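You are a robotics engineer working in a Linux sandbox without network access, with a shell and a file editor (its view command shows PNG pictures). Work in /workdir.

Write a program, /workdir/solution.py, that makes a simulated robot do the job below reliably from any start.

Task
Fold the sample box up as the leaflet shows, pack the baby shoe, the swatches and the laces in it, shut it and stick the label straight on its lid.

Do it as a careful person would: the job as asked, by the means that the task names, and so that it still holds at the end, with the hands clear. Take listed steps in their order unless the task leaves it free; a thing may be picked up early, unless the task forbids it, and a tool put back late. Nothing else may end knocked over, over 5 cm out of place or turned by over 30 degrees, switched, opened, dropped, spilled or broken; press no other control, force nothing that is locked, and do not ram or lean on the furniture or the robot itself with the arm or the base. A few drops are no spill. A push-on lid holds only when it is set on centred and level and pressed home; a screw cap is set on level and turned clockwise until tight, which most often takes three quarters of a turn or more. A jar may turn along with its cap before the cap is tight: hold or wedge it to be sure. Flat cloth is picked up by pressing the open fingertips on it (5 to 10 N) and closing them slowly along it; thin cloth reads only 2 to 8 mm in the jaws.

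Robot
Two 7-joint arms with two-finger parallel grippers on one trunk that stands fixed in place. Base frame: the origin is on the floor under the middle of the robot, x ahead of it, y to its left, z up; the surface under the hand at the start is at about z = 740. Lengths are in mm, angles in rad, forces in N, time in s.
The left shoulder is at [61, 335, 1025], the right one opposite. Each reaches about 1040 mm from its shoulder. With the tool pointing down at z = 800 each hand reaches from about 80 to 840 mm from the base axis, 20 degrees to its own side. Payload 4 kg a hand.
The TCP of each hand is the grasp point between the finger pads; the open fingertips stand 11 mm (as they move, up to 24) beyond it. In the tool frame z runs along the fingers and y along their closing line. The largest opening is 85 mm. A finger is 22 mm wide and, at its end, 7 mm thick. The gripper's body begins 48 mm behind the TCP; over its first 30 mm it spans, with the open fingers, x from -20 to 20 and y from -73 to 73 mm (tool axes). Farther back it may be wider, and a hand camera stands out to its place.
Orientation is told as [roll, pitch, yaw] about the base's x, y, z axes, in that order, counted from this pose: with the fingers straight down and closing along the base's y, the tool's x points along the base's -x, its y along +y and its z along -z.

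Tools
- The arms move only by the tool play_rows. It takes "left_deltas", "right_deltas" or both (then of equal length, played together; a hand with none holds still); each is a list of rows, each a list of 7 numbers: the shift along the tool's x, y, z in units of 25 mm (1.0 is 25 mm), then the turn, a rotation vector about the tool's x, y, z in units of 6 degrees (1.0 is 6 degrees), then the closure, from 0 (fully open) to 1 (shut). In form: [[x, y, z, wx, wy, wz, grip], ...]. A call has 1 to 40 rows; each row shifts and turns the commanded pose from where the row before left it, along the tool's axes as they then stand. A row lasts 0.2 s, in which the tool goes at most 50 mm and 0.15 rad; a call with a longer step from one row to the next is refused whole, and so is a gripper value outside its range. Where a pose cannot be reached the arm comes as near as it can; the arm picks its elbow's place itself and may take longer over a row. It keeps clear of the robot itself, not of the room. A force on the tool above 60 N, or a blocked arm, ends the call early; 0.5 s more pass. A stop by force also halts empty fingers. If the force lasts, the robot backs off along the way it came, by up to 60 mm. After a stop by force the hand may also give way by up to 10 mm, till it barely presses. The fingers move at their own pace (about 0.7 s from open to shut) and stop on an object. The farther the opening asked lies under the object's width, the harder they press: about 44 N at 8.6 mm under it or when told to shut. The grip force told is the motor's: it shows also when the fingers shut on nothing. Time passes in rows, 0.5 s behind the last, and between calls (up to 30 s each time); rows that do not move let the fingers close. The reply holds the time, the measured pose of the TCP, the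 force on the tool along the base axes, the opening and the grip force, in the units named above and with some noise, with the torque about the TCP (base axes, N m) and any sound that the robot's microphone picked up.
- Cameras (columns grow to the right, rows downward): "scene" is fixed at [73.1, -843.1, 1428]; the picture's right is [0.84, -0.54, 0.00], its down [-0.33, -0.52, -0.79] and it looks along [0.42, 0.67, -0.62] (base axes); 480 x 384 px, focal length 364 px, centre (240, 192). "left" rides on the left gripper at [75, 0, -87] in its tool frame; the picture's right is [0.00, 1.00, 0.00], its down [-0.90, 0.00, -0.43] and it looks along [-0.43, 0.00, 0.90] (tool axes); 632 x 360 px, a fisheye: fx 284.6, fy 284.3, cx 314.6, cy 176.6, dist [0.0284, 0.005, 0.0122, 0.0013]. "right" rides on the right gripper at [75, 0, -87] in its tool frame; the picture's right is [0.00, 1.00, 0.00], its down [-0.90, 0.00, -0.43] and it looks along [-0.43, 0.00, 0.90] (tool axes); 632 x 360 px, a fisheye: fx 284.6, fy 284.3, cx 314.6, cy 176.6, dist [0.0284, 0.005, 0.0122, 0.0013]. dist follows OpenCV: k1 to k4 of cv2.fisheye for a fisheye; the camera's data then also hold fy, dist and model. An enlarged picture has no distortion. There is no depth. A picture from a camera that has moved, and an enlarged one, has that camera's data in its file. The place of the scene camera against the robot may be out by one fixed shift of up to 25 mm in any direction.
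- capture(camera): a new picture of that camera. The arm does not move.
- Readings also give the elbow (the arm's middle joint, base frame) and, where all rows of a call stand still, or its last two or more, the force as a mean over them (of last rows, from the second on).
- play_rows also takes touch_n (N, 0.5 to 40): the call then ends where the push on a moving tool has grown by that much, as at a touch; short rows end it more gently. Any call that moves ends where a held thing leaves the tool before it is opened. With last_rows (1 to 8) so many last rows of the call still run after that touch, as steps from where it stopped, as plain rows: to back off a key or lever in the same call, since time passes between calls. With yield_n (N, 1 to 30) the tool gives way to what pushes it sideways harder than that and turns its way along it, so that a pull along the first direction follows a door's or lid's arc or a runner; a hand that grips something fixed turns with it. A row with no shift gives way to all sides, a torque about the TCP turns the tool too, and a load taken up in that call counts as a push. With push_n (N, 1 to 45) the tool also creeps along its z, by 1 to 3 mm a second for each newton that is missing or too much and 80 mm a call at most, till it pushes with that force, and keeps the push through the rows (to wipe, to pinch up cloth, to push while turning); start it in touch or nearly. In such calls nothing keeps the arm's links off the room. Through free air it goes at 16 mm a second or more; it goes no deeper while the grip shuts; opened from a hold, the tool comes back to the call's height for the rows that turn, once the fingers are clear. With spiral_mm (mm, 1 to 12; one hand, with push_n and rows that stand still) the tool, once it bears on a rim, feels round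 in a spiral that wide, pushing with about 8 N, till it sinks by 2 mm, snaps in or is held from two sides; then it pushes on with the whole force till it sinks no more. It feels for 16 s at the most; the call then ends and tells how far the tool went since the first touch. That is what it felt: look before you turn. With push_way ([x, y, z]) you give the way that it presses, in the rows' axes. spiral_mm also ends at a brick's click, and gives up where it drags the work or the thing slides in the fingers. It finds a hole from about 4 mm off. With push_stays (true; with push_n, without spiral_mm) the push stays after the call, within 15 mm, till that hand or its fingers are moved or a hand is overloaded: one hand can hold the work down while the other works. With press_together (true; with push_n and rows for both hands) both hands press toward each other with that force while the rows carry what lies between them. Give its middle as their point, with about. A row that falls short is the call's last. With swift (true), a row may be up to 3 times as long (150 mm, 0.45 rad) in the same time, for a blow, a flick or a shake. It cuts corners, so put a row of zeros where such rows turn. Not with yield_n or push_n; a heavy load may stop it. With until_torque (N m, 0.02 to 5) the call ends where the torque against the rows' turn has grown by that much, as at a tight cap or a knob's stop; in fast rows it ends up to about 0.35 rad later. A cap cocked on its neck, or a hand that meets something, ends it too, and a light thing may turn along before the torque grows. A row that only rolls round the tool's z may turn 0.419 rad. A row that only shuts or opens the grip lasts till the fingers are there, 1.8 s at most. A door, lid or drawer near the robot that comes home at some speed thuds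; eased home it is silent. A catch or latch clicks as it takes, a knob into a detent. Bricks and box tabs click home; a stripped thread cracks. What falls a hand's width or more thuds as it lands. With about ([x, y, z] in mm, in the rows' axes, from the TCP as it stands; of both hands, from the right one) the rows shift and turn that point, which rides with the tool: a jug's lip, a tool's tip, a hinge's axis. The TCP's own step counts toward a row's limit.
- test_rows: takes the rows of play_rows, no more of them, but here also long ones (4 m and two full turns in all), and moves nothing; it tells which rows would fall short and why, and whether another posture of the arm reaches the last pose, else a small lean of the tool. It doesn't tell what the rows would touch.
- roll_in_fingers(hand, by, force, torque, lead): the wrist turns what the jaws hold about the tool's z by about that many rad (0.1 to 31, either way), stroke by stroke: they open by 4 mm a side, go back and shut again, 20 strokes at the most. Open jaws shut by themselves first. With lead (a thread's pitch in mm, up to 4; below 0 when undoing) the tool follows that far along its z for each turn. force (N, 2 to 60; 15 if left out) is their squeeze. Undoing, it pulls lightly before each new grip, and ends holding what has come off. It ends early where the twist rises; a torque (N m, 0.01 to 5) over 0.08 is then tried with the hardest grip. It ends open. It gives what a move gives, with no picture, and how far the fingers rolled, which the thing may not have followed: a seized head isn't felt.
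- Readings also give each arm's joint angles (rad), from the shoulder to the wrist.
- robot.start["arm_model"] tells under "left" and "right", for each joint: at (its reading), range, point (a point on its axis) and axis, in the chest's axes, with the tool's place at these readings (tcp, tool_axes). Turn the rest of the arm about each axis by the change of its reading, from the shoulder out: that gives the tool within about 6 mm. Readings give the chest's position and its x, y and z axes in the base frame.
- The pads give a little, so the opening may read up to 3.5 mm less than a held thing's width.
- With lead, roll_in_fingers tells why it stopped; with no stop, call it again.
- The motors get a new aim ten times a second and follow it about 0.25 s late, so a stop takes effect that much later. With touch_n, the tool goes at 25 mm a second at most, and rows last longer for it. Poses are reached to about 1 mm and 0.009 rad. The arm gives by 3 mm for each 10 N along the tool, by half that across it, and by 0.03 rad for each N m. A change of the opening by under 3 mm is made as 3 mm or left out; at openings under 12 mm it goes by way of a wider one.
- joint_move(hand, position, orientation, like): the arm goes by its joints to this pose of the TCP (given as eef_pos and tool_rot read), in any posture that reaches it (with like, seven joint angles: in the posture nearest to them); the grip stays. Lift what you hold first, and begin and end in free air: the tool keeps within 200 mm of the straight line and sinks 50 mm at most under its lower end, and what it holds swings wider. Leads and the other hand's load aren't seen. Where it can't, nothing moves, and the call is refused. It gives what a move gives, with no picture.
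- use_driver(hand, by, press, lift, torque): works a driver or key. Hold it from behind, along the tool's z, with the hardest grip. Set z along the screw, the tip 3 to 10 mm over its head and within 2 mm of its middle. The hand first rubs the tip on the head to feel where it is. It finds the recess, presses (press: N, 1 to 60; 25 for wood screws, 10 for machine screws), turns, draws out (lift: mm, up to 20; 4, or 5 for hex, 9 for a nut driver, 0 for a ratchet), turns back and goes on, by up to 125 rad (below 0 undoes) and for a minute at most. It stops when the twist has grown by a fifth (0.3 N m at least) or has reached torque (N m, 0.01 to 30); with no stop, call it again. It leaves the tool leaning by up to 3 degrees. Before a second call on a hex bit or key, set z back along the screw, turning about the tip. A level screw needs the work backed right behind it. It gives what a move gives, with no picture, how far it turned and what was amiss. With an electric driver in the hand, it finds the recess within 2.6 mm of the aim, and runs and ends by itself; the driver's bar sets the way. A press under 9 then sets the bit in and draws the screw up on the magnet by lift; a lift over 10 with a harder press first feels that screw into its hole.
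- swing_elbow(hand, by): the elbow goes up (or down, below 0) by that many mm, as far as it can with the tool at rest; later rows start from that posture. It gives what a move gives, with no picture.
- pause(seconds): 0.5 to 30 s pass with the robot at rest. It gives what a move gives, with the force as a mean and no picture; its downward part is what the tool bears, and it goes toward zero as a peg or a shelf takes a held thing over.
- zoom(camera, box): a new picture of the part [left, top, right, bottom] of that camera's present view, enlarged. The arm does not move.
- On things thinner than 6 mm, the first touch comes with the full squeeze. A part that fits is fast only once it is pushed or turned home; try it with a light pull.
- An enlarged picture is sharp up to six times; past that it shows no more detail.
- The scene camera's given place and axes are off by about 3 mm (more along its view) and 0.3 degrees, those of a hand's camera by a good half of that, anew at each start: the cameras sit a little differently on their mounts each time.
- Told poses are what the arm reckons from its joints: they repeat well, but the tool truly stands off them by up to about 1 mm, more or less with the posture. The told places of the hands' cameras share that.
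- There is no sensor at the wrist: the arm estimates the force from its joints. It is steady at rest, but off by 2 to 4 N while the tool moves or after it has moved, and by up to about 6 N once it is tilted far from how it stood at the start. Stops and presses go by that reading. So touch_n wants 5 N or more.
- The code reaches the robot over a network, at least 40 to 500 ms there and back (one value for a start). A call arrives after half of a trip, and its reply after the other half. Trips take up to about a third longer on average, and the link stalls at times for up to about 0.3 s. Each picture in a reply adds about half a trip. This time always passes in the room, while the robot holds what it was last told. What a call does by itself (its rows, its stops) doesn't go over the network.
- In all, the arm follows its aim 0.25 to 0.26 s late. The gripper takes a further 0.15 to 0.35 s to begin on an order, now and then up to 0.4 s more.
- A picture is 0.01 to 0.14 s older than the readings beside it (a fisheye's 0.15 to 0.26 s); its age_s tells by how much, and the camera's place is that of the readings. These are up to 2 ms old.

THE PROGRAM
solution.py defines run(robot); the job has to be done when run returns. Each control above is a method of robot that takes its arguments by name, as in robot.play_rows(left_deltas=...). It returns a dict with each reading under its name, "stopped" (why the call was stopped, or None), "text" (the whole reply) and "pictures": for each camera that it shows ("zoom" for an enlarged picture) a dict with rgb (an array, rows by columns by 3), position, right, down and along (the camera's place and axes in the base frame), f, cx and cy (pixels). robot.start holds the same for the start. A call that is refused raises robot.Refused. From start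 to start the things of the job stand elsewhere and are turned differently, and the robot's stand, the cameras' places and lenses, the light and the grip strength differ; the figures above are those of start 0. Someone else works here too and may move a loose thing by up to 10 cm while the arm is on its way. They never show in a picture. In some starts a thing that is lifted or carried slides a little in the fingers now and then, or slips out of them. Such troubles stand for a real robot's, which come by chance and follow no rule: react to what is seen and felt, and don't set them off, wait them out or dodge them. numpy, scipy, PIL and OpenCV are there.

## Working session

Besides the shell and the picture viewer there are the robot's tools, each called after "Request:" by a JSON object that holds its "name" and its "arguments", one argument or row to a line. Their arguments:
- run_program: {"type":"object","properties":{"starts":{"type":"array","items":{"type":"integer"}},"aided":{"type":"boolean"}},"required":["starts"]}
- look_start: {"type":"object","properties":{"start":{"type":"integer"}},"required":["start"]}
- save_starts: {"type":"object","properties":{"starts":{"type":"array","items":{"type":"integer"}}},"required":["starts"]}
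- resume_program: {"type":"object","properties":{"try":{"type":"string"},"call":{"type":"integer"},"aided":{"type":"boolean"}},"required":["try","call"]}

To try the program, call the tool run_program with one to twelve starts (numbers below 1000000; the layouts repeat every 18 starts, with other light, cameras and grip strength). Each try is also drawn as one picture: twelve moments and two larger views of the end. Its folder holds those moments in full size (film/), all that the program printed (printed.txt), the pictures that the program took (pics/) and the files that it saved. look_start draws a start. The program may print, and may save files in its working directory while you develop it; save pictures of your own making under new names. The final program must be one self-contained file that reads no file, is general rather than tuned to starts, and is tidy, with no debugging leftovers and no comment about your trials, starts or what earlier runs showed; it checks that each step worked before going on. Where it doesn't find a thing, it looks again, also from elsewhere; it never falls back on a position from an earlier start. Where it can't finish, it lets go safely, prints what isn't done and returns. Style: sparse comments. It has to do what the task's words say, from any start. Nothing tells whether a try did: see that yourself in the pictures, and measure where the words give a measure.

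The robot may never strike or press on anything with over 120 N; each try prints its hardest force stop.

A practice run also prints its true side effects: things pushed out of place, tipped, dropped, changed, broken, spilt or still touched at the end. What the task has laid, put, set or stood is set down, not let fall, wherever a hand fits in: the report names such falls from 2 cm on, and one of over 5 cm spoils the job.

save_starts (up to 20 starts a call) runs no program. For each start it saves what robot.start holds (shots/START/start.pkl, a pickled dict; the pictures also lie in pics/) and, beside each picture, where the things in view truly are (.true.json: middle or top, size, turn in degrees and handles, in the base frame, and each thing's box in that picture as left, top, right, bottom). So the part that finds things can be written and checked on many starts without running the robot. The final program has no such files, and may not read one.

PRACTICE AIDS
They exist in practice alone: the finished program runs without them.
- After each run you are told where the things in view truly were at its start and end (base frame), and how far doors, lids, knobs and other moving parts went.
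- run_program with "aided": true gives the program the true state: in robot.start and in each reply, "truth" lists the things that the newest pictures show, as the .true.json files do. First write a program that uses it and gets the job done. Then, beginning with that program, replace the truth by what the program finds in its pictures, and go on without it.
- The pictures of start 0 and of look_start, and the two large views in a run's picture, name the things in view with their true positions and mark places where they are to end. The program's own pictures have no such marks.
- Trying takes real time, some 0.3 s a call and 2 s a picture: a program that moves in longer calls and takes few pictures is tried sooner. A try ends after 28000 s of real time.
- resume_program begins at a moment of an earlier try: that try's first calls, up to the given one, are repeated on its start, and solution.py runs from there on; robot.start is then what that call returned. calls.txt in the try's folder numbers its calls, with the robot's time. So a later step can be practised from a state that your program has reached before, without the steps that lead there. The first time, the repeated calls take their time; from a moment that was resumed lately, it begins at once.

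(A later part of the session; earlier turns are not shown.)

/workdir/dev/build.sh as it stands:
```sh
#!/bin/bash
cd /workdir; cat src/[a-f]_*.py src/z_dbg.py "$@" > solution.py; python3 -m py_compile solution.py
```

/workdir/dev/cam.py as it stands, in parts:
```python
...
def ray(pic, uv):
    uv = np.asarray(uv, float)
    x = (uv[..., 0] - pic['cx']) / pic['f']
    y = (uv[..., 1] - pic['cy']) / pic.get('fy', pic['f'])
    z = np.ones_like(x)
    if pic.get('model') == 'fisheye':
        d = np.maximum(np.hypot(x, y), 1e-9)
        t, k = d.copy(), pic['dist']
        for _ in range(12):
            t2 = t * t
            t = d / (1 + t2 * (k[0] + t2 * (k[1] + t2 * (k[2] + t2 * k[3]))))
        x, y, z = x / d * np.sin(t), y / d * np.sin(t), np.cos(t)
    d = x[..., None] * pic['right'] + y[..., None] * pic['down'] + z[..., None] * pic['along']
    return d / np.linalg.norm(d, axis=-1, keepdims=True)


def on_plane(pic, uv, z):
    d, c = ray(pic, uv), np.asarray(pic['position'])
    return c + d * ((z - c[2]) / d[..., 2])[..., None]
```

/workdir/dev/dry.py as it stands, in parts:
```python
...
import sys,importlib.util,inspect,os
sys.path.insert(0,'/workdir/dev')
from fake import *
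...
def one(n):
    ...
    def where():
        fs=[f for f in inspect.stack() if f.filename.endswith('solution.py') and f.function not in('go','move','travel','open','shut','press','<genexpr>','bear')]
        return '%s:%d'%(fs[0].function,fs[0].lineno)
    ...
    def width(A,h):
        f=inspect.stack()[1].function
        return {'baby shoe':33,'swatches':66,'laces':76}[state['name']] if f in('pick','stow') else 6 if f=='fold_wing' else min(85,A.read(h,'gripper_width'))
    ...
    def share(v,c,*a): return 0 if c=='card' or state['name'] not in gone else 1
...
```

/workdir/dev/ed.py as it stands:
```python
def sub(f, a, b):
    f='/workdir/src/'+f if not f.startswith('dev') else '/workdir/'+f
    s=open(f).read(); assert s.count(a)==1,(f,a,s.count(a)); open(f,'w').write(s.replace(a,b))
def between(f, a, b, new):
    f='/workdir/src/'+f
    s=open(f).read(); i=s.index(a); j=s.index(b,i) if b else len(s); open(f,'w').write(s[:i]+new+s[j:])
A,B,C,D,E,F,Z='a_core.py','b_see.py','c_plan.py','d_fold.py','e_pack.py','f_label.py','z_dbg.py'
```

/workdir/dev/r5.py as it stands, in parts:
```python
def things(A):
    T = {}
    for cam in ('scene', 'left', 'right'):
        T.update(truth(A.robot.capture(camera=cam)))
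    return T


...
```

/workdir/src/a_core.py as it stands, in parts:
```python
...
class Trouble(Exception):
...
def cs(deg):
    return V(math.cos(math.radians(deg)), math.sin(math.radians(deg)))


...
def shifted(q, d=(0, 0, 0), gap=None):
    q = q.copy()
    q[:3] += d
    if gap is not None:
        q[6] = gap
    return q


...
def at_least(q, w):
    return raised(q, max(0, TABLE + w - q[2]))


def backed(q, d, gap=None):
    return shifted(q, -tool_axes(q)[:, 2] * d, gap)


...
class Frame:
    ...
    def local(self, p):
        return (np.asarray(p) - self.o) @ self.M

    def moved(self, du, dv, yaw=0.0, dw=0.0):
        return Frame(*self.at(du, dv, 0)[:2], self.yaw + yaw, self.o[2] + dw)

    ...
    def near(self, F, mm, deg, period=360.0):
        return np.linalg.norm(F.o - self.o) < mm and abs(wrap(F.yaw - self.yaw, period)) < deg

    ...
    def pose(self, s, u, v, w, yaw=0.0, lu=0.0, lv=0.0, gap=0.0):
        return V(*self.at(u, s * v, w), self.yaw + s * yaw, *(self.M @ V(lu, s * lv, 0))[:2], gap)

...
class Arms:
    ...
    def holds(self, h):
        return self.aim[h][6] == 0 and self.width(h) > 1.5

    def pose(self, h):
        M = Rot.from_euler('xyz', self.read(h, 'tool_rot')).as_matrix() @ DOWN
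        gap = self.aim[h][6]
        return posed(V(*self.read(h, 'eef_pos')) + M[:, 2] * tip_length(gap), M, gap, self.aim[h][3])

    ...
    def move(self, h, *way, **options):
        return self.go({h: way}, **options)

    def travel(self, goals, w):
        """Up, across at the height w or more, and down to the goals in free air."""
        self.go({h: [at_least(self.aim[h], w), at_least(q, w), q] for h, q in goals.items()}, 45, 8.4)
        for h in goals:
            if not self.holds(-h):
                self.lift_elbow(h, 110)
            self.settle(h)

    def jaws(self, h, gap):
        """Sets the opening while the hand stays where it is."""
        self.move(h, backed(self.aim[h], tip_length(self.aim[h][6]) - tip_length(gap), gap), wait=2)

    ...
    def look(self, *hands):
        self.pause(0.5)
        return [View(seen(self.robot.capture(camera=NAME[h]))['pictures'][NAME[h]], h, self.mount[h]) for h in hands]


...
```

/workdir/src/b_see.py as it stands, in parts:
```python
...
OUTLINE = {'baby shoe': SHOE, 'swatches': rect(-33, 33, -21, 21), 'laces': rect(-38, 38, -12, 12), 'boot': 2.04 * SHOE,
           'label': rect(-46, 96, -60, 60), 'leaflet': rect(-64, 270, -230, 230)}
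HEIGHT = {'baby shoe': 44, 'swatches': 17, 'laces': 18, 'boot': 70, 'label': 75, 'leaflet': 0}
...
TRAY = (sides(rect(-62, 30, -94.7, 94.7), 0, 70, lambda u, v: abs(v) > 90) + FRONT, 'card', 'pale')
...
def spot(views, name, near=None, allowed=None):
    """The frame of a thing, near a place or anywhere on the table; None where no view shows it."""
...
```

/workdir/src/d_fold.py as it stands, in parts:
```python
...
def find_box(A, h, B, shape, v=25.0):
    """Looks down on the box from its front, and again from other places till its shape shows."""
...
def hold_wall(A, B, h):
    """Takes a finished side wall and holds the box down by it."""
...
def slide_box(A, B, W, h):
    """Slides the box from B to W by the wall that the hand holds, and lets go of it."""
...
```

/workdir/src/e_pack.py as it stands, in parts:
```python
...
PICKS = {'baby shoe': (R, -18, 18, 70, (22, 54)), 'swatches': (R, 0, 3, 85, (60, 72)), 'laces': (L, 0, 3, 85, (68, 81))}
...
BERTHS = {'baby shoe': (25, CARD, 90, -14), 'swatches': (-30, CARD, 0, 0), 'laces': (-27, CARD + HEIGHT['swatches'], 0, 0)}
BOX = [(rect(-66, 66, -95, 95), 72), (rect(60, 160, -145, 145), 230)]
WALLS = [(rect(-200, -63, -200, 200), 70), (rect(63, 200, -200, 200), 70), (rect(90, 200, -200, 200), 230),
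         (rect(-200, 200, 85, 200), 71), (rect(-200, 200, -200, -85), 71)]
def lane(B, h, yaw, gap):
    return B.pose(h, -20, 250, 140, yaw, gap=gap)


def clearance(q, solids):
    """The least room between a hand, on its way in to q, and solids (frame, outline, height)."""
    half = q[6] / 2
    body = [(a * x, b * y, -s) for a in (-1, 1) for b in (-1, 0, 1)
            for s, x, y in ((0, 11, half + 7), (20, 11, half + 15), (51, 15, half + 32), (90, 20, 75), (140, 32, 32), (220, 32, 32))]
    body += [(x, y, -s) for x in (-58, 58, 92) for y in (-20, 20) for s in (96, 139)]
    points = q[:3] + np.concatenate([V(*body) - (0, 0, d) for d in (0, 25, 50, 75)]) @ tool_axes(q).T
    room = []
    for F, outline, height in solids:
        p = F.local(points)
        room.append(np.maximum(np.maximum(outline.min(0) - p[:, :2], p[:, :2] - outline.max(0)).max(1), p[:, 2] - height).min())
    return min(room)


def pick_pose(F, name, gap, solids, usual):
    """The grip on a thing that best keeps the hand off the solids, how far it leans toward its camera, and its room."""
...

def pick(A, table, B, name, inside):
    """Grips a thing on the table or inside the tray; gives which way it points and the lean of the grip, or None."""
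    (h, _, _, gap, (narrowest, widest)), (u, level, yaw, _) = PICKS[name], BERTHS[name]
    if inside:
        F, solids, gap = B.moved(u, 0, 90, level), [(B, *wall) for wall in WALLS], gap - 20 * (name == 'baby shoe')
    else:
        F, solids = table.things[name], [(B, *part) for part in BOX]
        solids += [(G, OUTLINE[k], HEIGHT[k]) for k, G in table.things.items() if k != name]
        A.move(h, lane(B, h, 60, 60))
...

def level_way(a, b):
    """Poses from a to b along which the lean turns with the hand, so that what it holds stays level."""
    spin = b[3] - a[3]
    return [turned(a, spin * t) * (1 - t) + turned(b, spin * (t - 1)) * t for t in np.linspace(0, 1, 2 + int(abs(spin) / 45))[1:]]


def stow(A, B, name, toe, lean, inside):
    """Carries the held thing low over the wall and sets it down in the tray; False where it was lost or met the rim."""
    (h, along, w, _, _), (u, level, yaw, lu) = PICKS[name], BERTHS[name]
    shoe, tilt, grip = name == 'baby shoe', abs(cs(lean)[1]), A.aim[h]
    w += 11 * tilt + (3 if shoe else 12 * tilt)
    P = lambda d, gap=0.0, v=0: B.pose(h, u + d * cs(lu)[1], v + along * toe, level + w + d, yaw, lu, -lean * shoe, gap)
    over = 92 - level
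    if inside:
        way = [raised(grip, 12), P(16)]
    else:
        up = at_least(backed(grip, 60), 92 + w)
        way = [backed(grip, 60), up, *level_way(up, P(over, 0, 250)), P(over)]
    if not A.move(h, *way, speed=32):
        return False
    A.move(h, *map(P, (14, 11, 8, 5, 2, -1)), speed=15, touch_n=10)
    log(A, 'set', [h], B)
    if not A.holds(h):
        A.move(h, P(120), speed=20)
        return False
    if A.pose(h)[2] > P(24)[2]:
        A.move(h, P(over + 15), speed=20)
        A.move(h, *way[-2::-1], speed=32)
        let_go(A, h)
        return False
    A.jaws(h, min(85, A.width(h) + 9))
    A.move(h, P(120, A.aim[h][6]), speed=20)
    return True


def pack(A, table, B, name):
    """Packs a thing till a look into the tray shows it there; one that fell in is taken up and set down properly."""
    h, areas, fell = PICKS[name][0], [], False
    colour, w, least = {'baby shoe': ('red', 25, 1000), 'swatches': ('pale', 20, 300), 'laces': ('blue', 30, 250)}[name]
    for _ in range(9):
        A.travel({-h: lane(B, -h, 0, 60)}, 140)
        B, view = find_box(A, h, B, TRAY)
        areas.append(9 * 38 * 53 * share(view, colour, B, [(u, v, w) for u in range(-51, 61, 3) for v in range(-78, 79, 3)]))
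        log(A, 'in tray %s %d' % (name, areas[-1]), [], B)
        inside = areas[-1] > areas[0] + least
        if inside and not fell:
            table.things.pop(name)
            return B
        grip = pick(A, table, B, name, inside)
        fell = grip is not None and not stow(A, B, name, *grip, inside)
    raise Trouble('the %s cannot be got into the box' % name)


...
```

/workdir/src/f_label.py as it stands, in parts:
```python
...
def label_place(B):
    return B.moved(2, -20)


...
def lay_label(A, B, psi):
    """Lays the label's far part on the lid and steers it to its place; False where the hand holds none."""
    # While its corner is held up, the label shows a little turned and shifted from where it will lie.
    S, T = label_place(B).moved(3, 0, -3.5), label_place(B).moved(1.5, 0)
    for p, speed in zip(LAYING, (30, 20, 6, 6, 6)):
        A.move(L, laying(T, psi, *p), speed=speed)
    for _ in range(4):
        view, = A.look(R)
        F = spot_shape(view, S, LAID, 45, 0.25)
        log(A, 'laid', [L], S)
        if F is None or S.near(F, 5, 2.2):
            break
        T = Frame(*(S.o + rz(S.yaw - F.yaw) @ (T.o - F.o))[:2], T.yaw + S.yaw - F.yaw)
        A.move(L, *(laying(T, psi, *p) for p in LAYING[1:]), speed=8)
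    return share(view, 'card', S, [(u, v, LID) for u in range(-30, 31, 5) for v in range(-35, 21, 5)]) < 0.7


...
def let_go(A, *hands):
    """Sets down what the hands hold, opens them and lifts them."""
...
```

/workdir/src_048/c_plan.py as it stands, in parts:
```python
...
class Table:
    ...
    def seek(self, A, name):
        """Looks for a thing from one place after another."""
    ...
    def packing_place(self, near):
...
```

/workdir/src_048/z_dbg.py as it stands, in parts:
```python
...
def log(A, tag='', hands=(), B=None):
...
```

```bash
cd /workdir; python3 - <<'EOF'
import sys
sys.path.insert(0,'/workdir/dev')
from ed import *
between(D,"@@","","")
sub(E,'''def clearance(q, solids):''','''def beside(B, h, q):
    """The pose q, moved out to the lane where the way to it leads past the open lid."""
    u, v, _ = B.local(q[:3])
    return shifted(q, h * B.M[:, 1] * max(0, 250 - h * v) * (u > 40))


def clearance(q, solids):''')
between(E,"def pick(A, table, B, name, inside):","def level_way(",'''def crowded(B, F, name):
    return pick_pose(F, name, PICKS[name][3], [(B, *part) for part in BOX], 0)[2] < 2


def pick(A, table, B, name, inside):
    """Grips a thing on the table or in the tray; gives which way it points, the grip's lean and its height, or None."""
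    (h, _, _, gap, (narrowest, widest)), (u, level, yaw, _) = PICKS[name], BERTHS[name]
    if inside:
        F, solids, gap = B.moved(u, 0, 90, level), [(B, *wall) for wall in WALLS], gap - 20 * (name == 'baby shoe')
    else:
        F, solids = table.things[name], [(B, *part) for part in BOX]
        solids += [(G, OUTLINE[k], HEIGHT[k]) for k, G in table.things.items() if k != name]
    q, lean, room = pick_pose(F, name, gap, solids, h * (yaw + 60))
    if not inside:
        A.move(h, lane(B, h, 60, 60), beside(B, h, at_least(backed(q, 85), 140)))
    for _ in range(5):
        A.travel({h: backed(q, 85)}, 140)
        G = spot(A.look(h), name, F, table.within)
        if G is None and inside:
            return None
        G = G or table.seek(A, name)
        same, F = F.near(G, 12, 12, 180), G
        q, lean, room = pick_pose(F, name, gap, solids, A.aim[h][3])
        if not inside:
            table.things[name] = F
        if room < -5 if inside else not same and crowded(B, F, name):
            return None
        if same:
            break
    A.move(h, backed(q, 75), backed(q, 45), speed=20)
    A.move(h, q, speed=12, touch_n=14)
    if A.pose(h)[2] < q[2] + 5:
        A.move(h, shifted(q, gap=narrowest - 2), wait=4)
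        if narrowest < A.width(h) < widest:
            A.jaws(h, 0)
            log(A, 'gripped', [h])
            return np.sign(cs(q[3]) @ cs(F.yaw)), lean, A.aim[h][2] - F.o[2]
    log(A, 'missed', [h])
    A.jaws(h, gap)
    A.move(h, backed(A.aim[h], 85), speed=25)
    return None


''')
sub(E,'''def stow(A, B, name, toe, lean, inside):''','''def stow(A, B, name, toe, lean, w, inside):''')
sub(E,'''    (h, along, w, _, _), (u, level, yaw, lu) = PICKS[name], BERTHS[name]
    shoe, tilt, grip = name == 'baby shoe', abs(cs(lean)[1]), A.aim[h]
    w += 11 * tilt + (3 if shoe else 12 * tilt)
''','''    (h, along, *_), (u, level, yaw, lu) = PICKS[name], BERTHS[name]
    shoe, grip = name == 'baby shoe', A.aim[h]
    w += 3 if shoe else 12 * abs(cs(lean)[1])
''')
sub(E,'''        way = [backed(grip, 60), up, *level_way(up, P(over, 0, 250)), P(over)]
''','''        out = beside(B, h, up)
        way = [backed(grip, 60), up, out, *level_way(out, P(over, 0, 250)), P(over)]
''')
between(E,"    for _ in range(9):\n        A.travel({-h: lane","    raise Trouble('the %s cannot be got into","""    for _ in range(12):
        A.travel({-h: lane(B, -h, 0, 60)}, 140)
        up = at_least(A.aim[h], 140)
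        if np.linalg.norm((up[:3] - B.o)[:2]) > 90:
            A.move(h, up, beside(B, h, up), lane(B, h, 0, 60))
        B, view = find_box(A, h, B, TRAY)
        areas.append(9 * 38 * 53 * share(view, colour, B, [(u, v, w) for u in range(-51, 61, 3) for v in range(-78, 79, 3)]))
        log(A, 'in tray %s %d' % (name, areas[-1]), [], B)
        inside = areas[-1] > areas[0] + least
        if inside and not fell:
            table.things.pop(name)
            return B
        W = table.packing_place(B) if not inside and crowded(B, table.things[name], name) else B
        if not B.near(W, 12, 5):
            A.move(h, lane(B, h, 0, 60))
            hold_wall(A, B, -h)
            B = slide_box(A, B, W, -h)
            continue
        try:
            grip = pick(A, table, B, name, inside)
            fell = fell if grip is None and not inside else grip is not None and not stow(A, B, name, *grip, inside)
        except Bump:
            fell = A.holds(h)
            let_go(A, h)
""")
sub(E,"fell = fell if grip is None and not inside else grip is not None and not stow","fell = grip is not None and not stow")
sub(F,'''    # While its corner is held up, the label shows a little turned and shifted from where it will lie.
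    S, T = label_place(B).moved(3, 0, -3.5), label_place(B).moved(1.5, 0)
''','''    # While its corner is held up, the label shows a little beyond the place where it will lie.
    S, T = label_place(B).moved(3.6, 0), label_place(B).moved(1.5, 0, 3.1)
''')
sub(F,"S.near(F, 5, 2.2)","S.near(F, 4, 1.4)")
sub('dev/dry.py',"'open','shut'","'jaws','shut'")
EOF
dev/build.sh; cd dev; NEAR=12 OMP_NUM_THREADS=1 timeout 570 python3 dry.py $(seq 0 17) | cut -c1-170
```

```text
== 0 t490 calls 191 [[460, -130, 0, 15, 300, 613], [390, -140, -12, 18, 291, 655]] psi 75 [[-222, 0, 32], [-14, 0, 35], [-14, 0, 35], [52, 0, 49]]
== 1 t480 calls 191 [[520, 40, 24, 3, 279, 619], [480, 30, 0, 29, 316, 641]] psi 80 [[-80, 0, 41], [-8, 0, 52], [-8, 0, 34], [79, 0, 65]]
== 2 t489 calls 191 [[460, -10, 0, 3, 316, 611], [460, 10, 0, 30, 292, 616]] psi 80 [[-231, 0, 58], [-74, 0, 37], [-74, 0, 17], [134, 12, 60]]
== 3 t489 calls 192 [[400, -50, 3, 13, 264, 530], [390, -20, -18, 12, 280, 601]] psi 80 [[-111, 24, 40], [-65, -24, 28], [-245, 0, 18], [66, 0, 53]]
   pick:1062 r short -26 [41, 79, 112, 98, 104, -110, -175]
   pick:1064 r short -52 [44, 83, 117, 93, 98, -116, -175]
   pick:1077 r short -53 [47, 86, 106, 98, 95, -106, -175]
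   pick:1078 r short -53 [47, 87, 102, 99, 94, -102, -175]
   pick:1080 r short -53 [48, 87, 98, 100, 93, -97, -175]
   pick:1082 r short -53 [48, 87, 98, 100, 93, -98, -175]
   stow:1110 r short -53 [47, 86, 102, 99, 95, -102, -175]
   fold_wing:1184 r short -56 [138, -42, 175, 131, 113, -69, -175]
   fold_wing:1198 r short -69 [143, -42, 175, 127, 110, -70, -175]
   fold_wing:1199 r short -39 [145, -42, 171, 131, 102, -63, -175]
   fold_wing:1200 r short -5 [134, -50, 140, 138, 86, -38, -175]
   find_box:825 r short -10 [175, -45, 99, 103, 46, 73, 72]
== 4 t486 calls 191 [[450, -10, 6, 10, 285, 562], [460, -10, 0, 30, 284, 616]] psi 80 [[-133, 0, 25], [-75, 0, 55], [-75, 0, 40], [162, 0, 24]]
== 5 t487 calls 191 [[463, -10, 0, 15, 319, 614], [463, -10, 0, 30, 287, 618]] psi 80 [[-172, 0, 11], [-54, 0, 68], [-54, 0, 36], [143, -36, 0]]
   pick:1078 l hits label 0 
   stow:1110 l short -5 [9, 44, 56, 145, -98, 70, 164]
== 6 t488 calls 191 [[463, 10, 0, 30, 319, 616], [463, 10, -6, 30, 289, 624]] psi 65 [[-194, -12, 14], [-26, 0, 93], [-26, 0, 23], [96, 0, 59]]
== 7 t487 calls 191 [[460, -60, 9, 30, 302, 547], [460, -60, -9, 30, 286, 658]] psi 60 [[-211, 0, 38], [-3, 0, 95], [-3, -12, 8], [39, 0, 61]]
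   stick_label:1367 l short -18 [-7, 35, -18, 145, -123, 52, 88]
== 8 t480 calls 191 [[450, -20, 3, 3, 300, 581], [460, -10, 0, 30, 284, 616]] psi 80 [[-161, 0, 14], [-14, 0, 70], [-14, 0, 26], [36, 0, 78]]
== 9 t482 calls 191 [[440, 30, 0, 27, 294, 596], [460, 60, 0, 29, 315, 637]] psi 80 [[-104, 0, 81], [-103, 0, 27], [-103, -12, 4], [11, -12, 32]]
== 10 t483 calls 191 [[463, 70, -12, 0, 300, 692], [523, 110, -12, 24, 280, 692]] psi 45 [[-169, 0, 39], [-78, 0, 29], [-78, 0, 29], [80, 0, 27]]
   lift_side:871 l hits laces 5 
   peel:725 l hits laces 4 
   stick_label:1367 l short -6 [-29, 38, -9, 145, -107, 55, 96]
== 11 t490 calls 191 [[540, -70, 6, 22, 389, 647], [490, -50, 0, 30, 301, 658]] psi 80 [[-200, 12, 46], [-156, 0, 101], [-156, 12, 14], [67, 0, 50]]
== 12 t480 calls 191 [[450, 20, 6, 30, 279, 566], [430, 50, -3, 30, 308, 601]] psi 80 [[-101, 0, 19], [-17, 0, 55], [-17, 0, 55], [67, 0, 153]]
== 13 t487 calls 191 [[440, -120, 6, 17, 285, 550], [460, -90, -3, 30, 290, 659]] psi 80 [[-208, 0, 38], [-71, 0, 104], [-71, 0, 29], [1, 0, 50]]
   fetch_label:1315 l short -9 [-41, 81, -29, 52, -29, 117, 42]
== 14 t486 calls 191 [[493, 30, 12, 30, 295, 571], [493, 30, 0, 30, 327, 652]] psi 80 [[-178, 0, 18], [6, 0, 108], [6, -12, 0], [106, 0, 6]]
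   pick:1078 r hits boot 0 
   pick:1080 r hits boot 2 
== 15 t487 calls 191 [[500, 10, 0, 10, 356, 652], [500, 10, 0, 30, 326, 650]] psi 80 [[-197, 0, 44], [-35, 0, 72], [-35, 0, 54], [141, 0, 12]]
   roll_side:905 l hits label 6 
== 16 t486 calls 191 [[440, 100, 0, 30, 297, 610], [390, 40, -9, 30, 289, 556]] psi 75 [[-213, 0, 25], [-57, -12, 26], [-57, -12, 26], [-4, 0, 49]]
== 17 t485 calls 191 [[400, -70, 3, 26, 269, 530], [430, -60, -6, 30, 289, 627]] psi 80 [[-161, 0, 7], [-66, 0, 55], [-66, 0, 23], [104, 0, 124]]
   pick:1078 r hits boot 4 
```

```bash
cd /workdir; cat dev/build.sh; cp solution.py tmp/new.py; cat src_048/*.py > solution.py; cd dev; NEAR=12 OMP_NUM_THREADS=1 timeout 570 python3 dry.py 3 7 | cut -c1-170; cd ..; dev/build.sh; grep -h -A12 'in tray swatches' runs/047_start3/log.txt runs/048_start183/log.txt | cut -c1-200 | head -40
```

```text
#!/bin/bash
cd /workdir; cat src/[a-f]_*.py src/z_dbg.py "$@" > solution.py; python3 -m py_compile solution.py
== 3 t479 calls 187 [[400, -50, 3, 13, 264, 530], [390, -20, -18, 12, 280, 601]] psi 80 [[-111, 24, 40], [-245, 0, 18], [66, 0, 53]]
   pick:1044 r short -52 [44, 83, 116, 93, 99, -115, -175]
   pick:1057 r short -53 [47, 86, 106, 98, 95, -106, -175]
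   pick:1058 r short -53 [47, 87, 102, 99, 94, -102, -175]
   pick:1059 r short -53 [48, 87, 99, 100, 93, -98, -175]
   stow:1086 r short -53 [47, 86, 103, 99, 95, -102, -175]
   fold_wing:1147 r short -56 [138, -42, 175, 131, 113, -69, -175]
   fold_wing:1161 r short -69 [143, -42, 175, 127, 110, -70, -175]
   fold_wing:1162 r short -39 [145, -42, 171, 131, 102, -63, -175]
   fold_wing:1163 r short -5 [134, -50, 140, 138, 86, -38, -175]
   find_box:820 r short -10 [175, -45, 99, 103, 46, 73, 72]
== 7 t477 calls 186 [[460, -60, 9, 30, 302, 547], [460, -60, -9, 30, 286, 658]] psi 60 [[-211, 0, 38], [-3, -12, 8], [39, 0, 61]]
in tray swatches 859 t291 box-1,-0,0/0
   grip [541.0, -270.0, 747.5, -66.0, 9.8, -21.9, 85.0] -24 24.08 
   spot swatches 1.08 (541.5,-270.9,-156.0) T(540,-271,-155)
   grip [541.5, -270.9, 747.5, -66.0, 9.8, -21.9, 85.0] -24 24.42 
gripped t303 r[541.8 -271.3 747.3] d[-0 0 0] f[2 0 1] e74 w66.1
 !! t313 stopped in row 11 (right hand): the force on the tool changed by as much as was asked; the commanded pose now lies on the row's line, as far along as the tool got
set t313 r[-27.5 0.2 18.3] d[0 0 0] f[1 -2 1] e80 w66.1 box-1,-0,0/0
   spot shape 0.6 0.86 (387.6,-20.8,-18.3) T(387,-21,-18)
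box t319 box-1,-0,0/0
in tray swatches 2132 t319 box-1,-0,0/0
   spot shape 0.5 0.86 (388.5,-20.7,-18.2) T(387,-21,-18)
box t325 box-1,-1,0/0
in tray laces 0 t325 box-1,-1,0/0
   grip [422.5, 364.6, 743.0, 66.0, 0.0, 0.0, 85.0] 0 53.66 
   spot laces 0.82 (422.1,363.7,156.0) T(423,364,156)
   grip [422.1, 363.7, 743.0, 66.0, 0.0, 0.0, 85.0] 0 52.94 
gripped t337 l[422.7 363.2 743.3] d[-1 0 -0] f[1 -1 -1] e9 w76.0
set t346 l[-25.7 -0.6 22.3] d[-0 1 -1] f[2 1 3] e78 w76.0 box-1,-1,0/0
   spot shape 0.6 0.86 (388.7,-20.8,-18.1) T(387,-21,-18)
box t353 box-2,-1,0/0
in tray laces 937 t353 box-2,-1,0/0
upright t367 l[66.7 -39.8 208.2] d[-3 -0 -6] f[2 -0 10] e-37 w2.9 box6,-0,0/0 Lid-0
--
in tray swatches 955 t360 box-1,-2,0/0
   grip [541.4, -268.6, 747.5, -64.0, 10.5, -21.6, 85.0] -24 24.42 
   spot swatches 1.05 (538.9,-269.5,-154.0) T(540,-271,-155)
   grip [538.9, -269.5, 743.0, -244.0, 0.0, 0.0, 85.0] 0 17.36 
missed t376 r[539.6 -270.2 743.6] d[-1 1 -1] f[-0 1 -0] e-109 j-37,44,-39
   spot shape 99.9 0.37 (293.4,-93.5,-34.1) T(268,73,-42)
   spot shape 99.9 0.40 (366.9,25.4,-28.6) T(267,73,-43)
   spot shape 7.3 0.36 (327.0,-19.0,-19.9) T(267,73,-43)
```

Request:
{"name": "run_program", "arguments": {
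  "starts": [182,183,185,190,201,206,207,209,211,212,213,215],
  "aided": true
}}

```text
start 182: the program ran to its end; ended at 591 s after 297 calls; force stops 0; side effects: none; picture: runs/049_start182/film.png
truly, at the start (base frame, mm): sample box middle [400.0, 37.0, 741.0], turned -74.0 degrees; baby shoe middle [383.0, -278.0, 762.0], turned -141.0 degrees; sample box inside top [404.0, 38.0, 743.0], turned -74.0 degrees; swatches middle [563.0, -266.0, 748.0], turned -74.0 degrees; laces middle [315.0, 320.0, 749.0], turned -136.0 degrees; label middle [537.0, 310.0, 815.0], turned -63.0 degrees; sample box right wall top middle [445.0, -122.0, 741.0], turned to 0.0 degrees (shut 90.0, open 0.0); sample box right outer wall middle [435.0, -86.0, 741.0], turned to 0.0 degrees (shut 90.0, open 0.0); sample box right inner wall middle [455.0, -157.0, 741.0], turned to 0.0 degrees (shut 90.0, open 0.0); sample box right back ear middle [525.0, -51.0, 741.0], turned to 0.0 degrees (shut 90.0, open 0.0); sample box right front ear middle [339.0, -104.0, 741.0], turned to -0.0 degrees (shut 90.0, open 0.0); label feeder middle [569.0, 327.0, 777.0], turned -63.0 degrees; sample box left back ear middle [460.0, 177.0, 741.0], turned to 0.0 degrees (shut 90.0, open 0.0); sample box left lid wing middle [558.0, 193.0, 741.0], turned to 0.0 degrees (shut 90.0, open 0.0); sample box back wall middle [494.0, 64.0, 741.0], turned to -0.0 degrees (shut 90.0, open 0.0); sample box front wall middle [306.0, 10.0, 741.0], turned to 0.0 degrees (shut 90.0, open 0.0)
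truly, at the end (base frame, mm): sample box middle [464.0, 12.0, 741.0], turned -90.0 degrees; label middle [467.0, -10.0, 809.0], turned -90.0 degrees; label feeder middle [569.0, 327.0, 777.0], turned -63.0 degrees; football boot middle [433.0, -458.0, 775.0], turned 90.0 degrees; leaflet middle [739.0, -375.0, 873.0], turned -90.0 degrees; sample box left wall top middle [464.0, 103.0, 810.0], turned to 80.9 degrees (shut 90.0, open 0.0); sample box right wall top middle [464.0, -78.0, 810.0], turned to 85.0 degrees (shut 90.0, open 0.0); sample box left outer wall middle [464.0, 106.0, 776.0], turned to 89.7 degrees (shut 90.0, open 0.0); sample box left inner wall middle [464.0, 99.0, 777.0], turned to 98.4 degrees (shut 90.0, open 0.0); sample box right outer wall middle [464.0, -81.0, 776.0], turned to 89.6 degrees (shut 90.0, open 0.0); sample box right inner wall middle [464.0, -74.0, 777.0], turned to 94.4 degrees (shut 90.0, open 0.0); sample box right lid wing middle [464.0, -65.0, 782.0], turned to 101.3 degrees (shut 90.0, open 0.0); sample box lid middle [464.0, 12.0, 807.0], turned to 91.1 degrees (shut 90.0, open 0.0); sample box back wall middle [527.0, 12.0, 776.0], turned to 91.0 degrees (shut 90.0, open 0.0); shoe jack middle [475.0, -699.0, 793.0], turned 180.0 degrees; sample box front wall middle [399.0, 12.0, 775.0], turned to 89.3 degrees (shut 90.0, open 0.0)
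truly, parts that move: sample box right wall top turns from 90 (shut) to 0 (open) degrees: 0 at the start, -0.4 to 87.1 on the way, 85 at the end; sample box right outer wall turns from 90 (shut) to 0 (open) degrees: 0 at the start, -1.9 to 90.4 on the way, 89.6 at the end; sample box right inner wall turns from 90 (shut) to 0 (open) degrees: 0 at the start, 0 to 133.5 on the way, 94.4 at the end; sample box right back ear turns from 90 (shut) to 0 (open) degrees: 0 at the start, 0 to 172 on the way, 89.6 at the end; sample box right front ear turns from 90 (shut) to 0 (open) degrees: -0 at the start, -10.1 to 169.4 on the way, 89.6 at the end; sample box left back ear turns from 90 (shut) to 0 (open) degrees: 0 at the start, 0 to 172 on the way, 89.6 at the end; sample box left lid wing turns from 90 (shut) to 0 (open) degrees: 0 at the start, -1.5 to 172 on the way, 103.2 at the end; sample box back wall turns from 90 (shut) to 0 (open) degrees: -0 at the start, -0.6 to 134.1 on the way, 91 at the end

start 183: the program ran to its end; ended at 593 s after 283 calls; force stops 0; side effects: none; picture: runs/049_start183/film.png
truly, at the start (base frame, mm): sample box middle [384.0, -5.0, 741.0], turned -86.0 degrees; baby shoe middle [252.0, -309.0, 762.0], turned 159.0 degrees; sample box inside top [388.0, -5.0, 743.0], turned -86.0 degrees; swatches middle [540.0, -271.0, 748.0], turned 115.0 degrees; laces middle [423.0, 364.0, 749.0], turned 156.0 degrees; label middle [555.0, 222.0, 815.0], turned -67.0 degrees; label feeder middle [589.0, 236.0, 777.0], turned -67.0 degrees; sample box left back ear middle [474.0, 120.0, 741.0], turned to 0.0 degrees (shut 90.0, open 0.0); sample box left inner wall middle [372.0, 196.0, 741.0], turned to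 0.0 degrees (shut 90.0, open 0.0); sample box left lid wing middle [573.0, 114.0, 741.0], turned to 0.0 degrees (shut 90.0, open 0.0); sample box left wall top middle [374.0, 160.0, 741.0], turned to 0.0 degrees (shut 90.0, open 0.0); sample box left outer wall middle [377.0, 122.0, 741.0], turned to 0.0 degrees (shut 90.0, open 0.0); sample box right inner wall middle [397.0, -206.0, 741.0], turned to 0.0 degrees (shut 90.0, open 0.0); sample box right wall top middle [395.0, -169.0, 741.0], turned to 0.0 degrees (shut 90.0, open 0.0); sample box right back ear middle [488.0, -117.0, 741.0], turned to 0.0 degrees (shut 90.0, open 0.0); sample box right outer wall middle [392.0, -132.0, 741.0], turned to 0.0 degrees (shut 90.0, open 0.0)
truly, at the end (base frame, mm): label middle [395.0, -38.0, 809.0], turned -105.0 degrees; label feeder middle [589.0, 236.0, 777.0], turned -67.0 degrees; football boot middle [433.0, -458.0, 775.0], turned 90.0 degrees; leaflet middle [748.0, -372.0, 873.0], turned -89.0 degrees; sample box right wall top middle [372.0, -105.0, 810.0], turned to 77.3 degrees (shut 90.0, open 0.0); sample box right outer wall middle [372.0, -108.0, 776.0], turned to 89.7 degrees (shut 90.0, open 0.0); sample box left wall top middle [421.0, 69.0, 810.0], turned to 84.1 degrees (shut 90.0, open 0.0); sample box right inner wall middle [373.0, -102.0, 777.0], turned to 101.9 degrees (shut 90.0, open 0.0); sample box right lid wing middle [376.0, -92.0, 782.0], turned to 101.9 degrees (shut 90.0, open 0.0); sample box left outer wall middle [421.0, 72.0, 776.0], turned to 89.6 degrees (shut 90.0, open 0.0); sample box left inner wall middle [420.0, 65.0, 777.0], turned to 95.3 degrees (shut 90.0, open 0.0); sample box back wall middle [458.0, -35.0, 776.0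], turned to 91.0 degrees (shut 90.0, open 0.0); sample box lid middle [397.0, -18.0, 807.0], turned to 91.1 degrees (shut 90.0, open 0.0); shoe jack middle [475.0, -699.0, 793.0], turned -180.0 degrees; sample box front wall middle [334.0, -1.0, 775.0], turned to 89.3 degrees (shut 90.0, open 0.0)
truly, parts that move: sample box left back ear turns from 90 (shut) to 0 (open) degrees: 0 at the start, 0 to 172 on the way, 89.6 at the end; sample box left inner wall turns from 90 (shut) to 0 (open) degrees: 0 at the start, 0 to 136.1 on the way, 95.3 at the end; sample box left lid wing turns from 90 (shut) to 0 (open) degrees: 0 at the start, -1.5 to 172 on the way, 103.2 at the end; sample box left wall top turns from 90 (shut) to 0 (open) degrees: 0 at the start, 0 to 85.7 on the way, 84.1 at the end; sample box left outer wall turns from 90 (shut) to 0 (open) degrees: 0 at the start, 0 to 90.4 on the way, 89.6 at the end; sample box right inner wall turns from 90 (shut) to 0 (open) degrees: 0 at the start, 0 to 129.9 on the way, 101.9 at the end; sample box right wall top turns from 90 (shut) to 0 (open) degrees: 0 at the start, -0.4 to 79.5 on the way, 77.3 at the end; sample box right back ear turns from 90 (shut) to 0 (open) degrees: 0 at the start, 0 to 172 on the way, 89.6 at the end

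start 185: the program ran to its end; ended at 644 s after 302 calls; force stops 0; side effects: none; picture: runs/049_start185/film.png
truly, at the start (base frame, mm): sample box middle [510.0, 13.0, 741.0], turned -109.0 degrees; baby shoe middle [479.0, -330.0, 762.0], turned 98.0 degrees; sample box inside top [514.0, 12.0, 743.0], turned -109.0 degrees; swatches middle [622.0, -310.0, 748.0], turned -54.0 degrees; laces middle [457.0, 311.0, 749.0], turned 53.0 degrees; label middle [546.0, 346.0, 815.0], turned -74.0 degrees; sample box left front ear middle [458.0, 157.0, 741.0], turned to -0.0 degrees (shut 90.0, open 0.0); sample box right wall top middle [456.0, -143.0, 741.0], turned to 0.0 degrees (shut 90.0, open 0.0); sample box right inner wall middle [444.0, -177.0, 741.0], turned to 0.0 degrees (shut 90.0, open 0.0); sample box right outer wall middle [468.0, -107.0, 741.0], turned to 0.0 degrees (shut 90.0, open 0.0); sample box front wall middle [418.0, 45.0, 741.0], turned to 0.0 degrees (shut 90.0, open 0.0); sample box left outer wall middle [552.0, 133.0, 741.0], turned to 0.0 degrees (shut 90.0, open 0.0); sample box right front ear middle [380.0, -67.0, 741.0], turned to -0.0 degrees (shut 90.0, open 0.0); sample box left wall top middle [565.0, 169.0, 741.0], turned to 0.0 degrees (shut 90.0, open 0.0); sample box left inner wall middle [577.0, 203.0, 741.0], turned to 0.0 degrees (shut 90.0, open 0.0); sample box right back ear middle [562.0, -131.0, 741.0], turned to 0.0 degrees (shut 90.0, open 0.0)
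truly, at the end (base frame, mm): label middle [514.0, -29.0, 809.0], turned -90.0 degrees; label feeder middle [581.0, 356.0, 777.0], turned -74.0 degrees; football boot middle [583.0, -458.0, 775.0], turned 90.0 degrees; sample box right wall top middle [508.0, -99.0, 810.0], turned to 80.2 degrees (shut 90.0, open 0.0); sample box right outer wall middle [508.0, -102.0, 776.0], turned to 89.7 degrees (shut 90.0, open 0.0); sample box left wall top middle [510.0, 82.0, 810.0], turned to 85.5 degrees (shut 90.0, open 0.0); sample box right inner wall middle [508.0, -95.0, 777.0], turned to 99.2 degrees (shut 90.0, open 0.0); sample box right lid wing middle [508.0, -85.0, 782.0], turned to 101.8 degrees (shut 90.0, open 0.0); sample box left outer wall middle [511.0, 85.0, 776.0], turned to 89.6 degrees (shut 90.0, open 0.0); sample box left inner wall middle [510.0, 78.0, 777.0], turned to 93.8 degrees (shut 90.0, open 0.0); sample box left lid wing middle [511.0, 68.0, 782.0], turned to 103.2 degrees (shut 90.0, open 0.0); sample box lid middle [509.0, -9.0, 807.0], turned to 91.1 degrees (shut 90.0, open 0.0); sample box back wall middle [572.0, -10.0, 776.0], turned to 91.0 degrees (shut 90.0, open 0.0); sample box front wall middle [445.0, -8.0, 775.0], turned to 89.3 degrees (shut 90.0, open 0.0); leaflet middle [889.0, -375.0, 873.0], turned -90.0 degrees; shoe jack middle [625.0, -699.0, 793.0], turned -180.0 degrees
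truly, parts that move: sample box left front ear turns from 90 (shut) to 0 (open) degrees: -0 at the start, -0 to 171.9 on the way, 89.6 at the end; sample box right wall top turns from 90 (shut) to 0 (open) degrees: 0 at the start, -0.3 to 82.4 on the way, 80.2 at the end; sample box right inner wall turns from 90 (shut) to 0 (open) degrees: 0 at the start, 0 to 132.9 on the way, 99.2 at the end; sample box right outer wall turns from 90 (shut) to 0 (open) degrees: 0 at the start, -1.9 to 90.4 on the way, 89.7 at the end; sample box front wall turns from 90 (shut) to 0 (open) degrees: 0 at the start, 0 to 142.1 on the way, 89.3 at the end; sample box left outer wall turns from 90 (shut) to 0 (open) degrees: 0 at the start, -0.1 to 90.4 on the way, 89.6 at the end; sample box right front ear turns from 90 (shut) to 0 (open) degrees: -0 at the start, -12.2 to 169.8 on the way, 89.6 at the end; sample box left wall top turns from 90 (shut) to 0 (open) degrees: 0 at the start, 0 to 87.1 on the way, 85.5 at the end

start 190: the program ran to its end; ended at 700 s after 354 calls; force stops 0; side effects: none; picture: runs/049_start190/film.png
truly, at the start (base frame, mm): sample box middle [495.0, 68.0, 741.0], turned -116.0 degrees; baby shoe middle [697.0, -179.0, 762.0], turned 101.0 degrees; sample box inside top [498.0, 67.0, 743.0], turned -116.0 degrees; swatches middle [521.0, -162.0, 748.0], turned 102.0 degrees; laces middle [463.0, 332.0, 749.0], turned -10.0 degrees; label middle [657.0, 386.0, 815.0], turned -115.0 degrees; sample box left front ear middle [459.0, 217.0, 741.0], turned to -0.0 degrees (shut 90.0, open 0.0); sample box left wall top middle [567.0, 217.0, 741.0], turned to 0.0 degrees (shut 90.0, open 0.0); sample box left inner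 wall middle [582.0, 250.0, 741.0], turned to 0.0 degrees (shut 90.0, open 0.0); sample box left outer wall middle [550.0, 183.0, 741.0], turned to 0.0 degrees (shut 90.0, open 0.0); sample box front wall middle [407.0, 111.0, 741.0], turned to 0.0 degrees (shut 90.0, open 0.0); label feeder middle [690.0, 370.0, 777.0], turned -115.0 degrees; sample box left back ear middle [634.0, 133.0, 741.0], turned to 0.0 degrees (shut 90.0, open 0.0); sample box right inner wall middle [407.0, -113.0, 741.0], turned to 0.0 degrees (shut 90.0, open 0.0); sample box right wall top middle [423.0, -80.0, 741.0], turned to 0.0 degrees (shut 90.0, open 0.0); sample box right outer wall middle [439.0, -46.0, 741.0], turned to 0.0 degrees (shut 90.0, open 0.0)
truly, at the end (base frame, mm): label middle [534.0, 70.0, 809.0], turned -102.0 degrees; sample box right wall top middle [516.0, 4.0, 810.0], turned to 80.1 degrees (shut 90.0, open 0.0); sample box lid middle [535.0, 93.0, 807.0], turned to 91.5 degrees (shut 90.0, open 0.0); sample box right inner wall middle [517.0, 8.0, 777.0], turned to 99.2 degrees (shut 90.0, open 0.0); sample box right outer wall middle [516.0, 1.0, 776.0], turned to 89.7 degrees (shut 90.0, open 0.0); sample box back wall middle [597.0, 80.0, 776.0], turned to 90.6 degrees (shut 90.0, open 0.0); sample box tuck flap middle [475.0, 105.0, 774.0], turned to 88.1 degrees (shut 90.0, open 0.0); sample box front wall middle [471.0, 106.0, 775.0], turned to 89.4 degrees (shut 90.0, open 0.0); sample box left wall top middle [553.0, 181.0, 810.0], turned to 85.0 degrees (shut 90.0, open 0.0); sample box left lid wing middle [551.0, 167.0, 782.0], turned to 103.2 degrees (shut 90.0, open 0.0); sample box left inner wall middle [552.0, 177.0, 777.0], turned to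 94.4 degrees (shut 90.0, open 0.0); sample box left outer wall middle [553.0, 184.0, 776.0], turned to 89.6 degrees (shut 90.0, open 0.0); label feeder middle [690.0, 370.0, 777.0], turned -115.0 degrees
truly, parts that move: sample box left front ear turns from 90 (shut) to 0 (open) degrees: -0 at the start, -0.1 to 171.2 on the way, 89.6 at the end; sample box left wall top turns from 90 (shut) to 0 (open) degrees: 0 at the start, 0 to 86.6 on the way, 85 at the end; sample box left inner wall turns from 90 (shut) to 0 (open) degrees: 0 at the start, 0 to 136.2 on the way, 94.4 at the end; sample box left outer wall turns from 90 (shut) to 0 (open) degrees: 0 at the start, -0.1 to 90.4 on the way, 89.6 at the end; sample box front wall turns from 90 (shut) to 0 (open) degrees: 0 at the start, 0 to 141.6 on the way, 89.4 at the end; sample box left back ear turns from 90 (shut) to 0 (open) degrees: 0 at the start, 0 to 172 on the way, 89.6 at the end; sample box right inner wall turns from 90 (shut) to 0 (open) degrees: 0 at the start, -0.1 to 134.3 on the way, 99.2 at the end; sample box right wall top turns from 90 (shut) to 0 (open) degrees: 0 at the start, -0.1 to 82.1 on the way, 80.1 at the end
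Stopped: left hand out of reach, approached as far as the arm can: row 1 (row 1: joint 3, 7 at its end (1 is at the shoulder); short by 22.0 mm and 0.14 rad). Not done: labelling it.

start 201: the program ran to its end; ended at 611 s after 292 calls; force stops 0; side effects: none; picture: runs/049_start201/film.png
truly, at the start (base frame, mm): sample box middle [384.0, -5.0, 741.0], turned -86.0 degrees; baby shoe middle [252.0, -309.0, 762.0], turned 159.0 degrees; sample box inside top [388.0, -5.0, 743.0], turned -86.0 degrees; swatches middle [540.0, -271.0, 748.0], turned 115.0 degrees; laces middle [423.0, 364.0, 749.0], turned 156.0 degrees; label middle [555.0, 222.0, 815.0], turned -67.0 degrees; label feeder middle [589.0, 236.0, 777.0], turned -67.0 degrees; sample box left back ear middle [474.0, 120.0, 741.0], turned to 0.0 degrees (shut 90.0, open 0.0); sample box left lid wing middle [573.0, 114.0, 741.0], turned to 0.0 degrees (shut 90.0, open 0.0); sample box left inner wall middle [372.0, 196.0, 741.0], turned to 0.0 degrees (shut 90.0, open 0.0); sample box left wall top middle [374.0, 160.0, 741.0], turned to 0.0 degrees (shut 90.0, open 0.0); sample box left outer wall middle [377.0, 122.0, 741.0], turned to 0.0 degrees (shut 90.0, open 0.0); sample box right inner wall middle [397.0, -206.0, 741.0], turned to 0.0 degrees (shut 90.0, open 0.0); sample box right back ear middle [488.0, -117.0, 741.0], turned to 0.0 degrees (shut 90.0, open 0.0); sample box right wall top middle [395.0, -169.0, 741.0], turned to 0.0 degrees (shut 90.0, open 0.0); sample box right outer wall middle [392.0, -132.0, 741.0], turned to 0.0 degrees (shut 90.0, open 0.0)
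truly, at the end (base frame, mm): label middle [391.0, -37.0, 809.0], turned -108.0 degrees; label feeder middle [589.0, 237.0, 777.0], turned -67.0 degrees; football boot middle [433.0, -458.0, 775.0], turned 90.0 degrees; leaflet middle [748.0, -372.0, 873.0], turned -89.0 degrees; sample box right wall top middle [367.0, -103.0, 810.0], turned to 83.8 degrees (shut 90.0, open 0.0); sample box left wall top middle [420.0, 69.0, 810.0], turned to 85.7 degrees (shut 90.0, open 0.0); sample box right outer wall middle [366.0, -107.0, 776.0], turned to 89.6 degrees (shut 90.0, open 0.0); sample box right inner wall middle [368.0, -100.0, 777.0], turned to 95.6 degrees (shut 90.0, open 0.0); sample box right lid wing middle [371.0, -91.0, 782.0], turned to 101.6 degrees (shut 90.0, open 0.0); sample box left outer wall middle [421.0, 72.0, 776.0], turned to 89.6 degrees (shut 90.0, open 0.0); sample box left inner wall middle [419.0, 65.0, 777.0], turned to 93.6 degrees (shut 90.0, open 0.0); sample box back wall middle [454.0, -36.0, 776.0], turned to 91.0 degrees (shut 90.0, open 0.0); sample box lid middle [394.0, -17.0, 807.0], turned to 91.1 degrees (shut 90.0, open 0.0); shoe jack middle [475.0, -699.0, 793.0], turned -180.0 degrees; sample box front wall middle [332.0, 2.0, 775.0], turned to 89.3 degrees (shut 90.0, open 0.0)
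truly, parts that move: sample box left back ear turns from 90 (shut) to 0 (open) degrees: 0 at the start, 0 to 172 on the way, 89.6 at the end; sample box left lid wing turns from 90 (shut) to 0 (open) degrees: 0 at the start, -1.5 to 172 on the way, 103.2 at the end; sample box left inner wall turns from 90 (shut) to 0 (open) degrees: 0 at the start, 0 to 136 on the way, 93.6 at the end; sample box left wall top turns from 90 (shut) to 0 (open) degrees: 0 at the start, 0 to 87.5 on the way, 85.7 at the end; sample box left outer wall turns from 90 (shut) to 0 (open) degrees: 0 at the start, -0.1 to 90.4 on the way, 89.6 at the end; sample box right inner wall turns from 90 (shut) to 0 (open) degrees: 0 at the start, 0 to 134 on the way, 95.6 at the end; sample box right back ear turns from 90 (shut) to 0 (open) degrees: 0 at the start, 0 to 172 on the way, 89.6 at the end; sample box right wall top turns from 90 (shut) to 0 (open) degrees: 0 at the start, -0.3 to 87.7 on the way, 83.8 at the end

start 206: the program ran to its end; ended at 648 s after 297 calls; force stops 0; side effects: none; picture: runs/049_start206/film.png
truly, at the start (base frame, mm): sample box middle [387.0, -6.0, 741.0], turned -94.0 degrees; baby shoe middle [378.0, -318.0, 762.0], turned -71.0 degrees; sample box inside top [391.0, -6.0, 743.0], turned -94.0 degrees; swatches middle [501.0, -303.0, 748.0], turned -14.0 degrees; laces middle [342.0, 334.0, 749.0], turned 126.0 degrees; label middle [545.0, 301.0, 815.0], turned -74.0 degrees; label feeder middle [581.0, 311.0, 777.0], turned -74.0 degrees; sample box left inner wall middle [401.0, 195.0, 741.0], turned to 0.0 degrees (shut 90.0, open 0.0); sample box left back ear middle [492.0, 106.0, 741.0], turned to 0.0 degrees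 (shut 90.0, open 0.0); sample box left wall top middle [399.0, 158.0, 741.0], turned to 0.0 degrees (shut 90.0, open 0.0); sample box left lid wing middle [590.0, 87.0, 741.0], turned to 0.0 degrees (shut 90.0, open 0.0); sample box left outer wall middle [396.0, 121.0, 741.0], turned to 0.0 degrees (shut 90.0, open 0.0); sample box right inner wall middle [373.0, -207.0, 741.0], turned to 0.0 degrees (shut 90.0, open 0.0); sample box right back ear middle [475.0, -131.0, 741.0], turned to 0.0 degrees (shut 90.0, open 0.0); sample box right wall top middle [376.0, -170.0, 741.0], turned to 0.0 degrees (shut 90.0, open 0.0); sample box right lid wing middle [574.0, -127.0, 741.0], turned to 0.0 degrees (shut 90.0, open 0.0)
truly, at the end (base frame, mm): label middle [516.0, -28.0, 809.0], turned -89.0 degrees; label feeder middle [581.0, 311.0, 777.0], turned -74.0 degrees; football boot middle [483.0, -458.0, 775.0], turned 90.0 degrees; leaflet middle [745.0, -367.0, 873.0], turned -92.0 degrees; sample box right wall top middle [512.0, -99.0, 810.0], turned to 78.2 degrees (shut 90.0, open 0.0); sample box left wall top middle [508.0, 82.0, 810.0], turned to 85.9 degrees (shut 90.0, open 0.0); sample box right outer wall middle [512.0, -102.0, 776.0], turned to 89.7 degrees (shut 90.0, open 0.0); sample box right inner wall middle [512.0, -95.0, 777.0], turned to 101.1 degrees (shut 90.0, open 0.0); sample box left outer wall middle [508.0, 85.0, 776.0], turned to 89.6 degrees (shut 90.0, open 0.0); sample box left inner wall middle [508.0, 78.0, 776.0], turned to 93.5 degrees (shut 90.0, open 0.0); sample box left lid wing middle [509.0, 68.0, 782.0], turned to 103.2 degrees (shut 90.0, open 0.0); sample box lid middle [510.0, -9.0, 807.0], turned to 91.1 degrees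 (shut 90.0, open 0.0); sample box front wall middle [446.0, -10.0, 775.0], turned to 89.4 degrees (shut 90.0, open 0.0); sample box back wall middle [573.0, -7.0, 776.0], turned to 91.0 degrees (shut 90.0, open 0.0); shoe jack middle [525.0, -699.0, 793.0], turned -180.0 degrees
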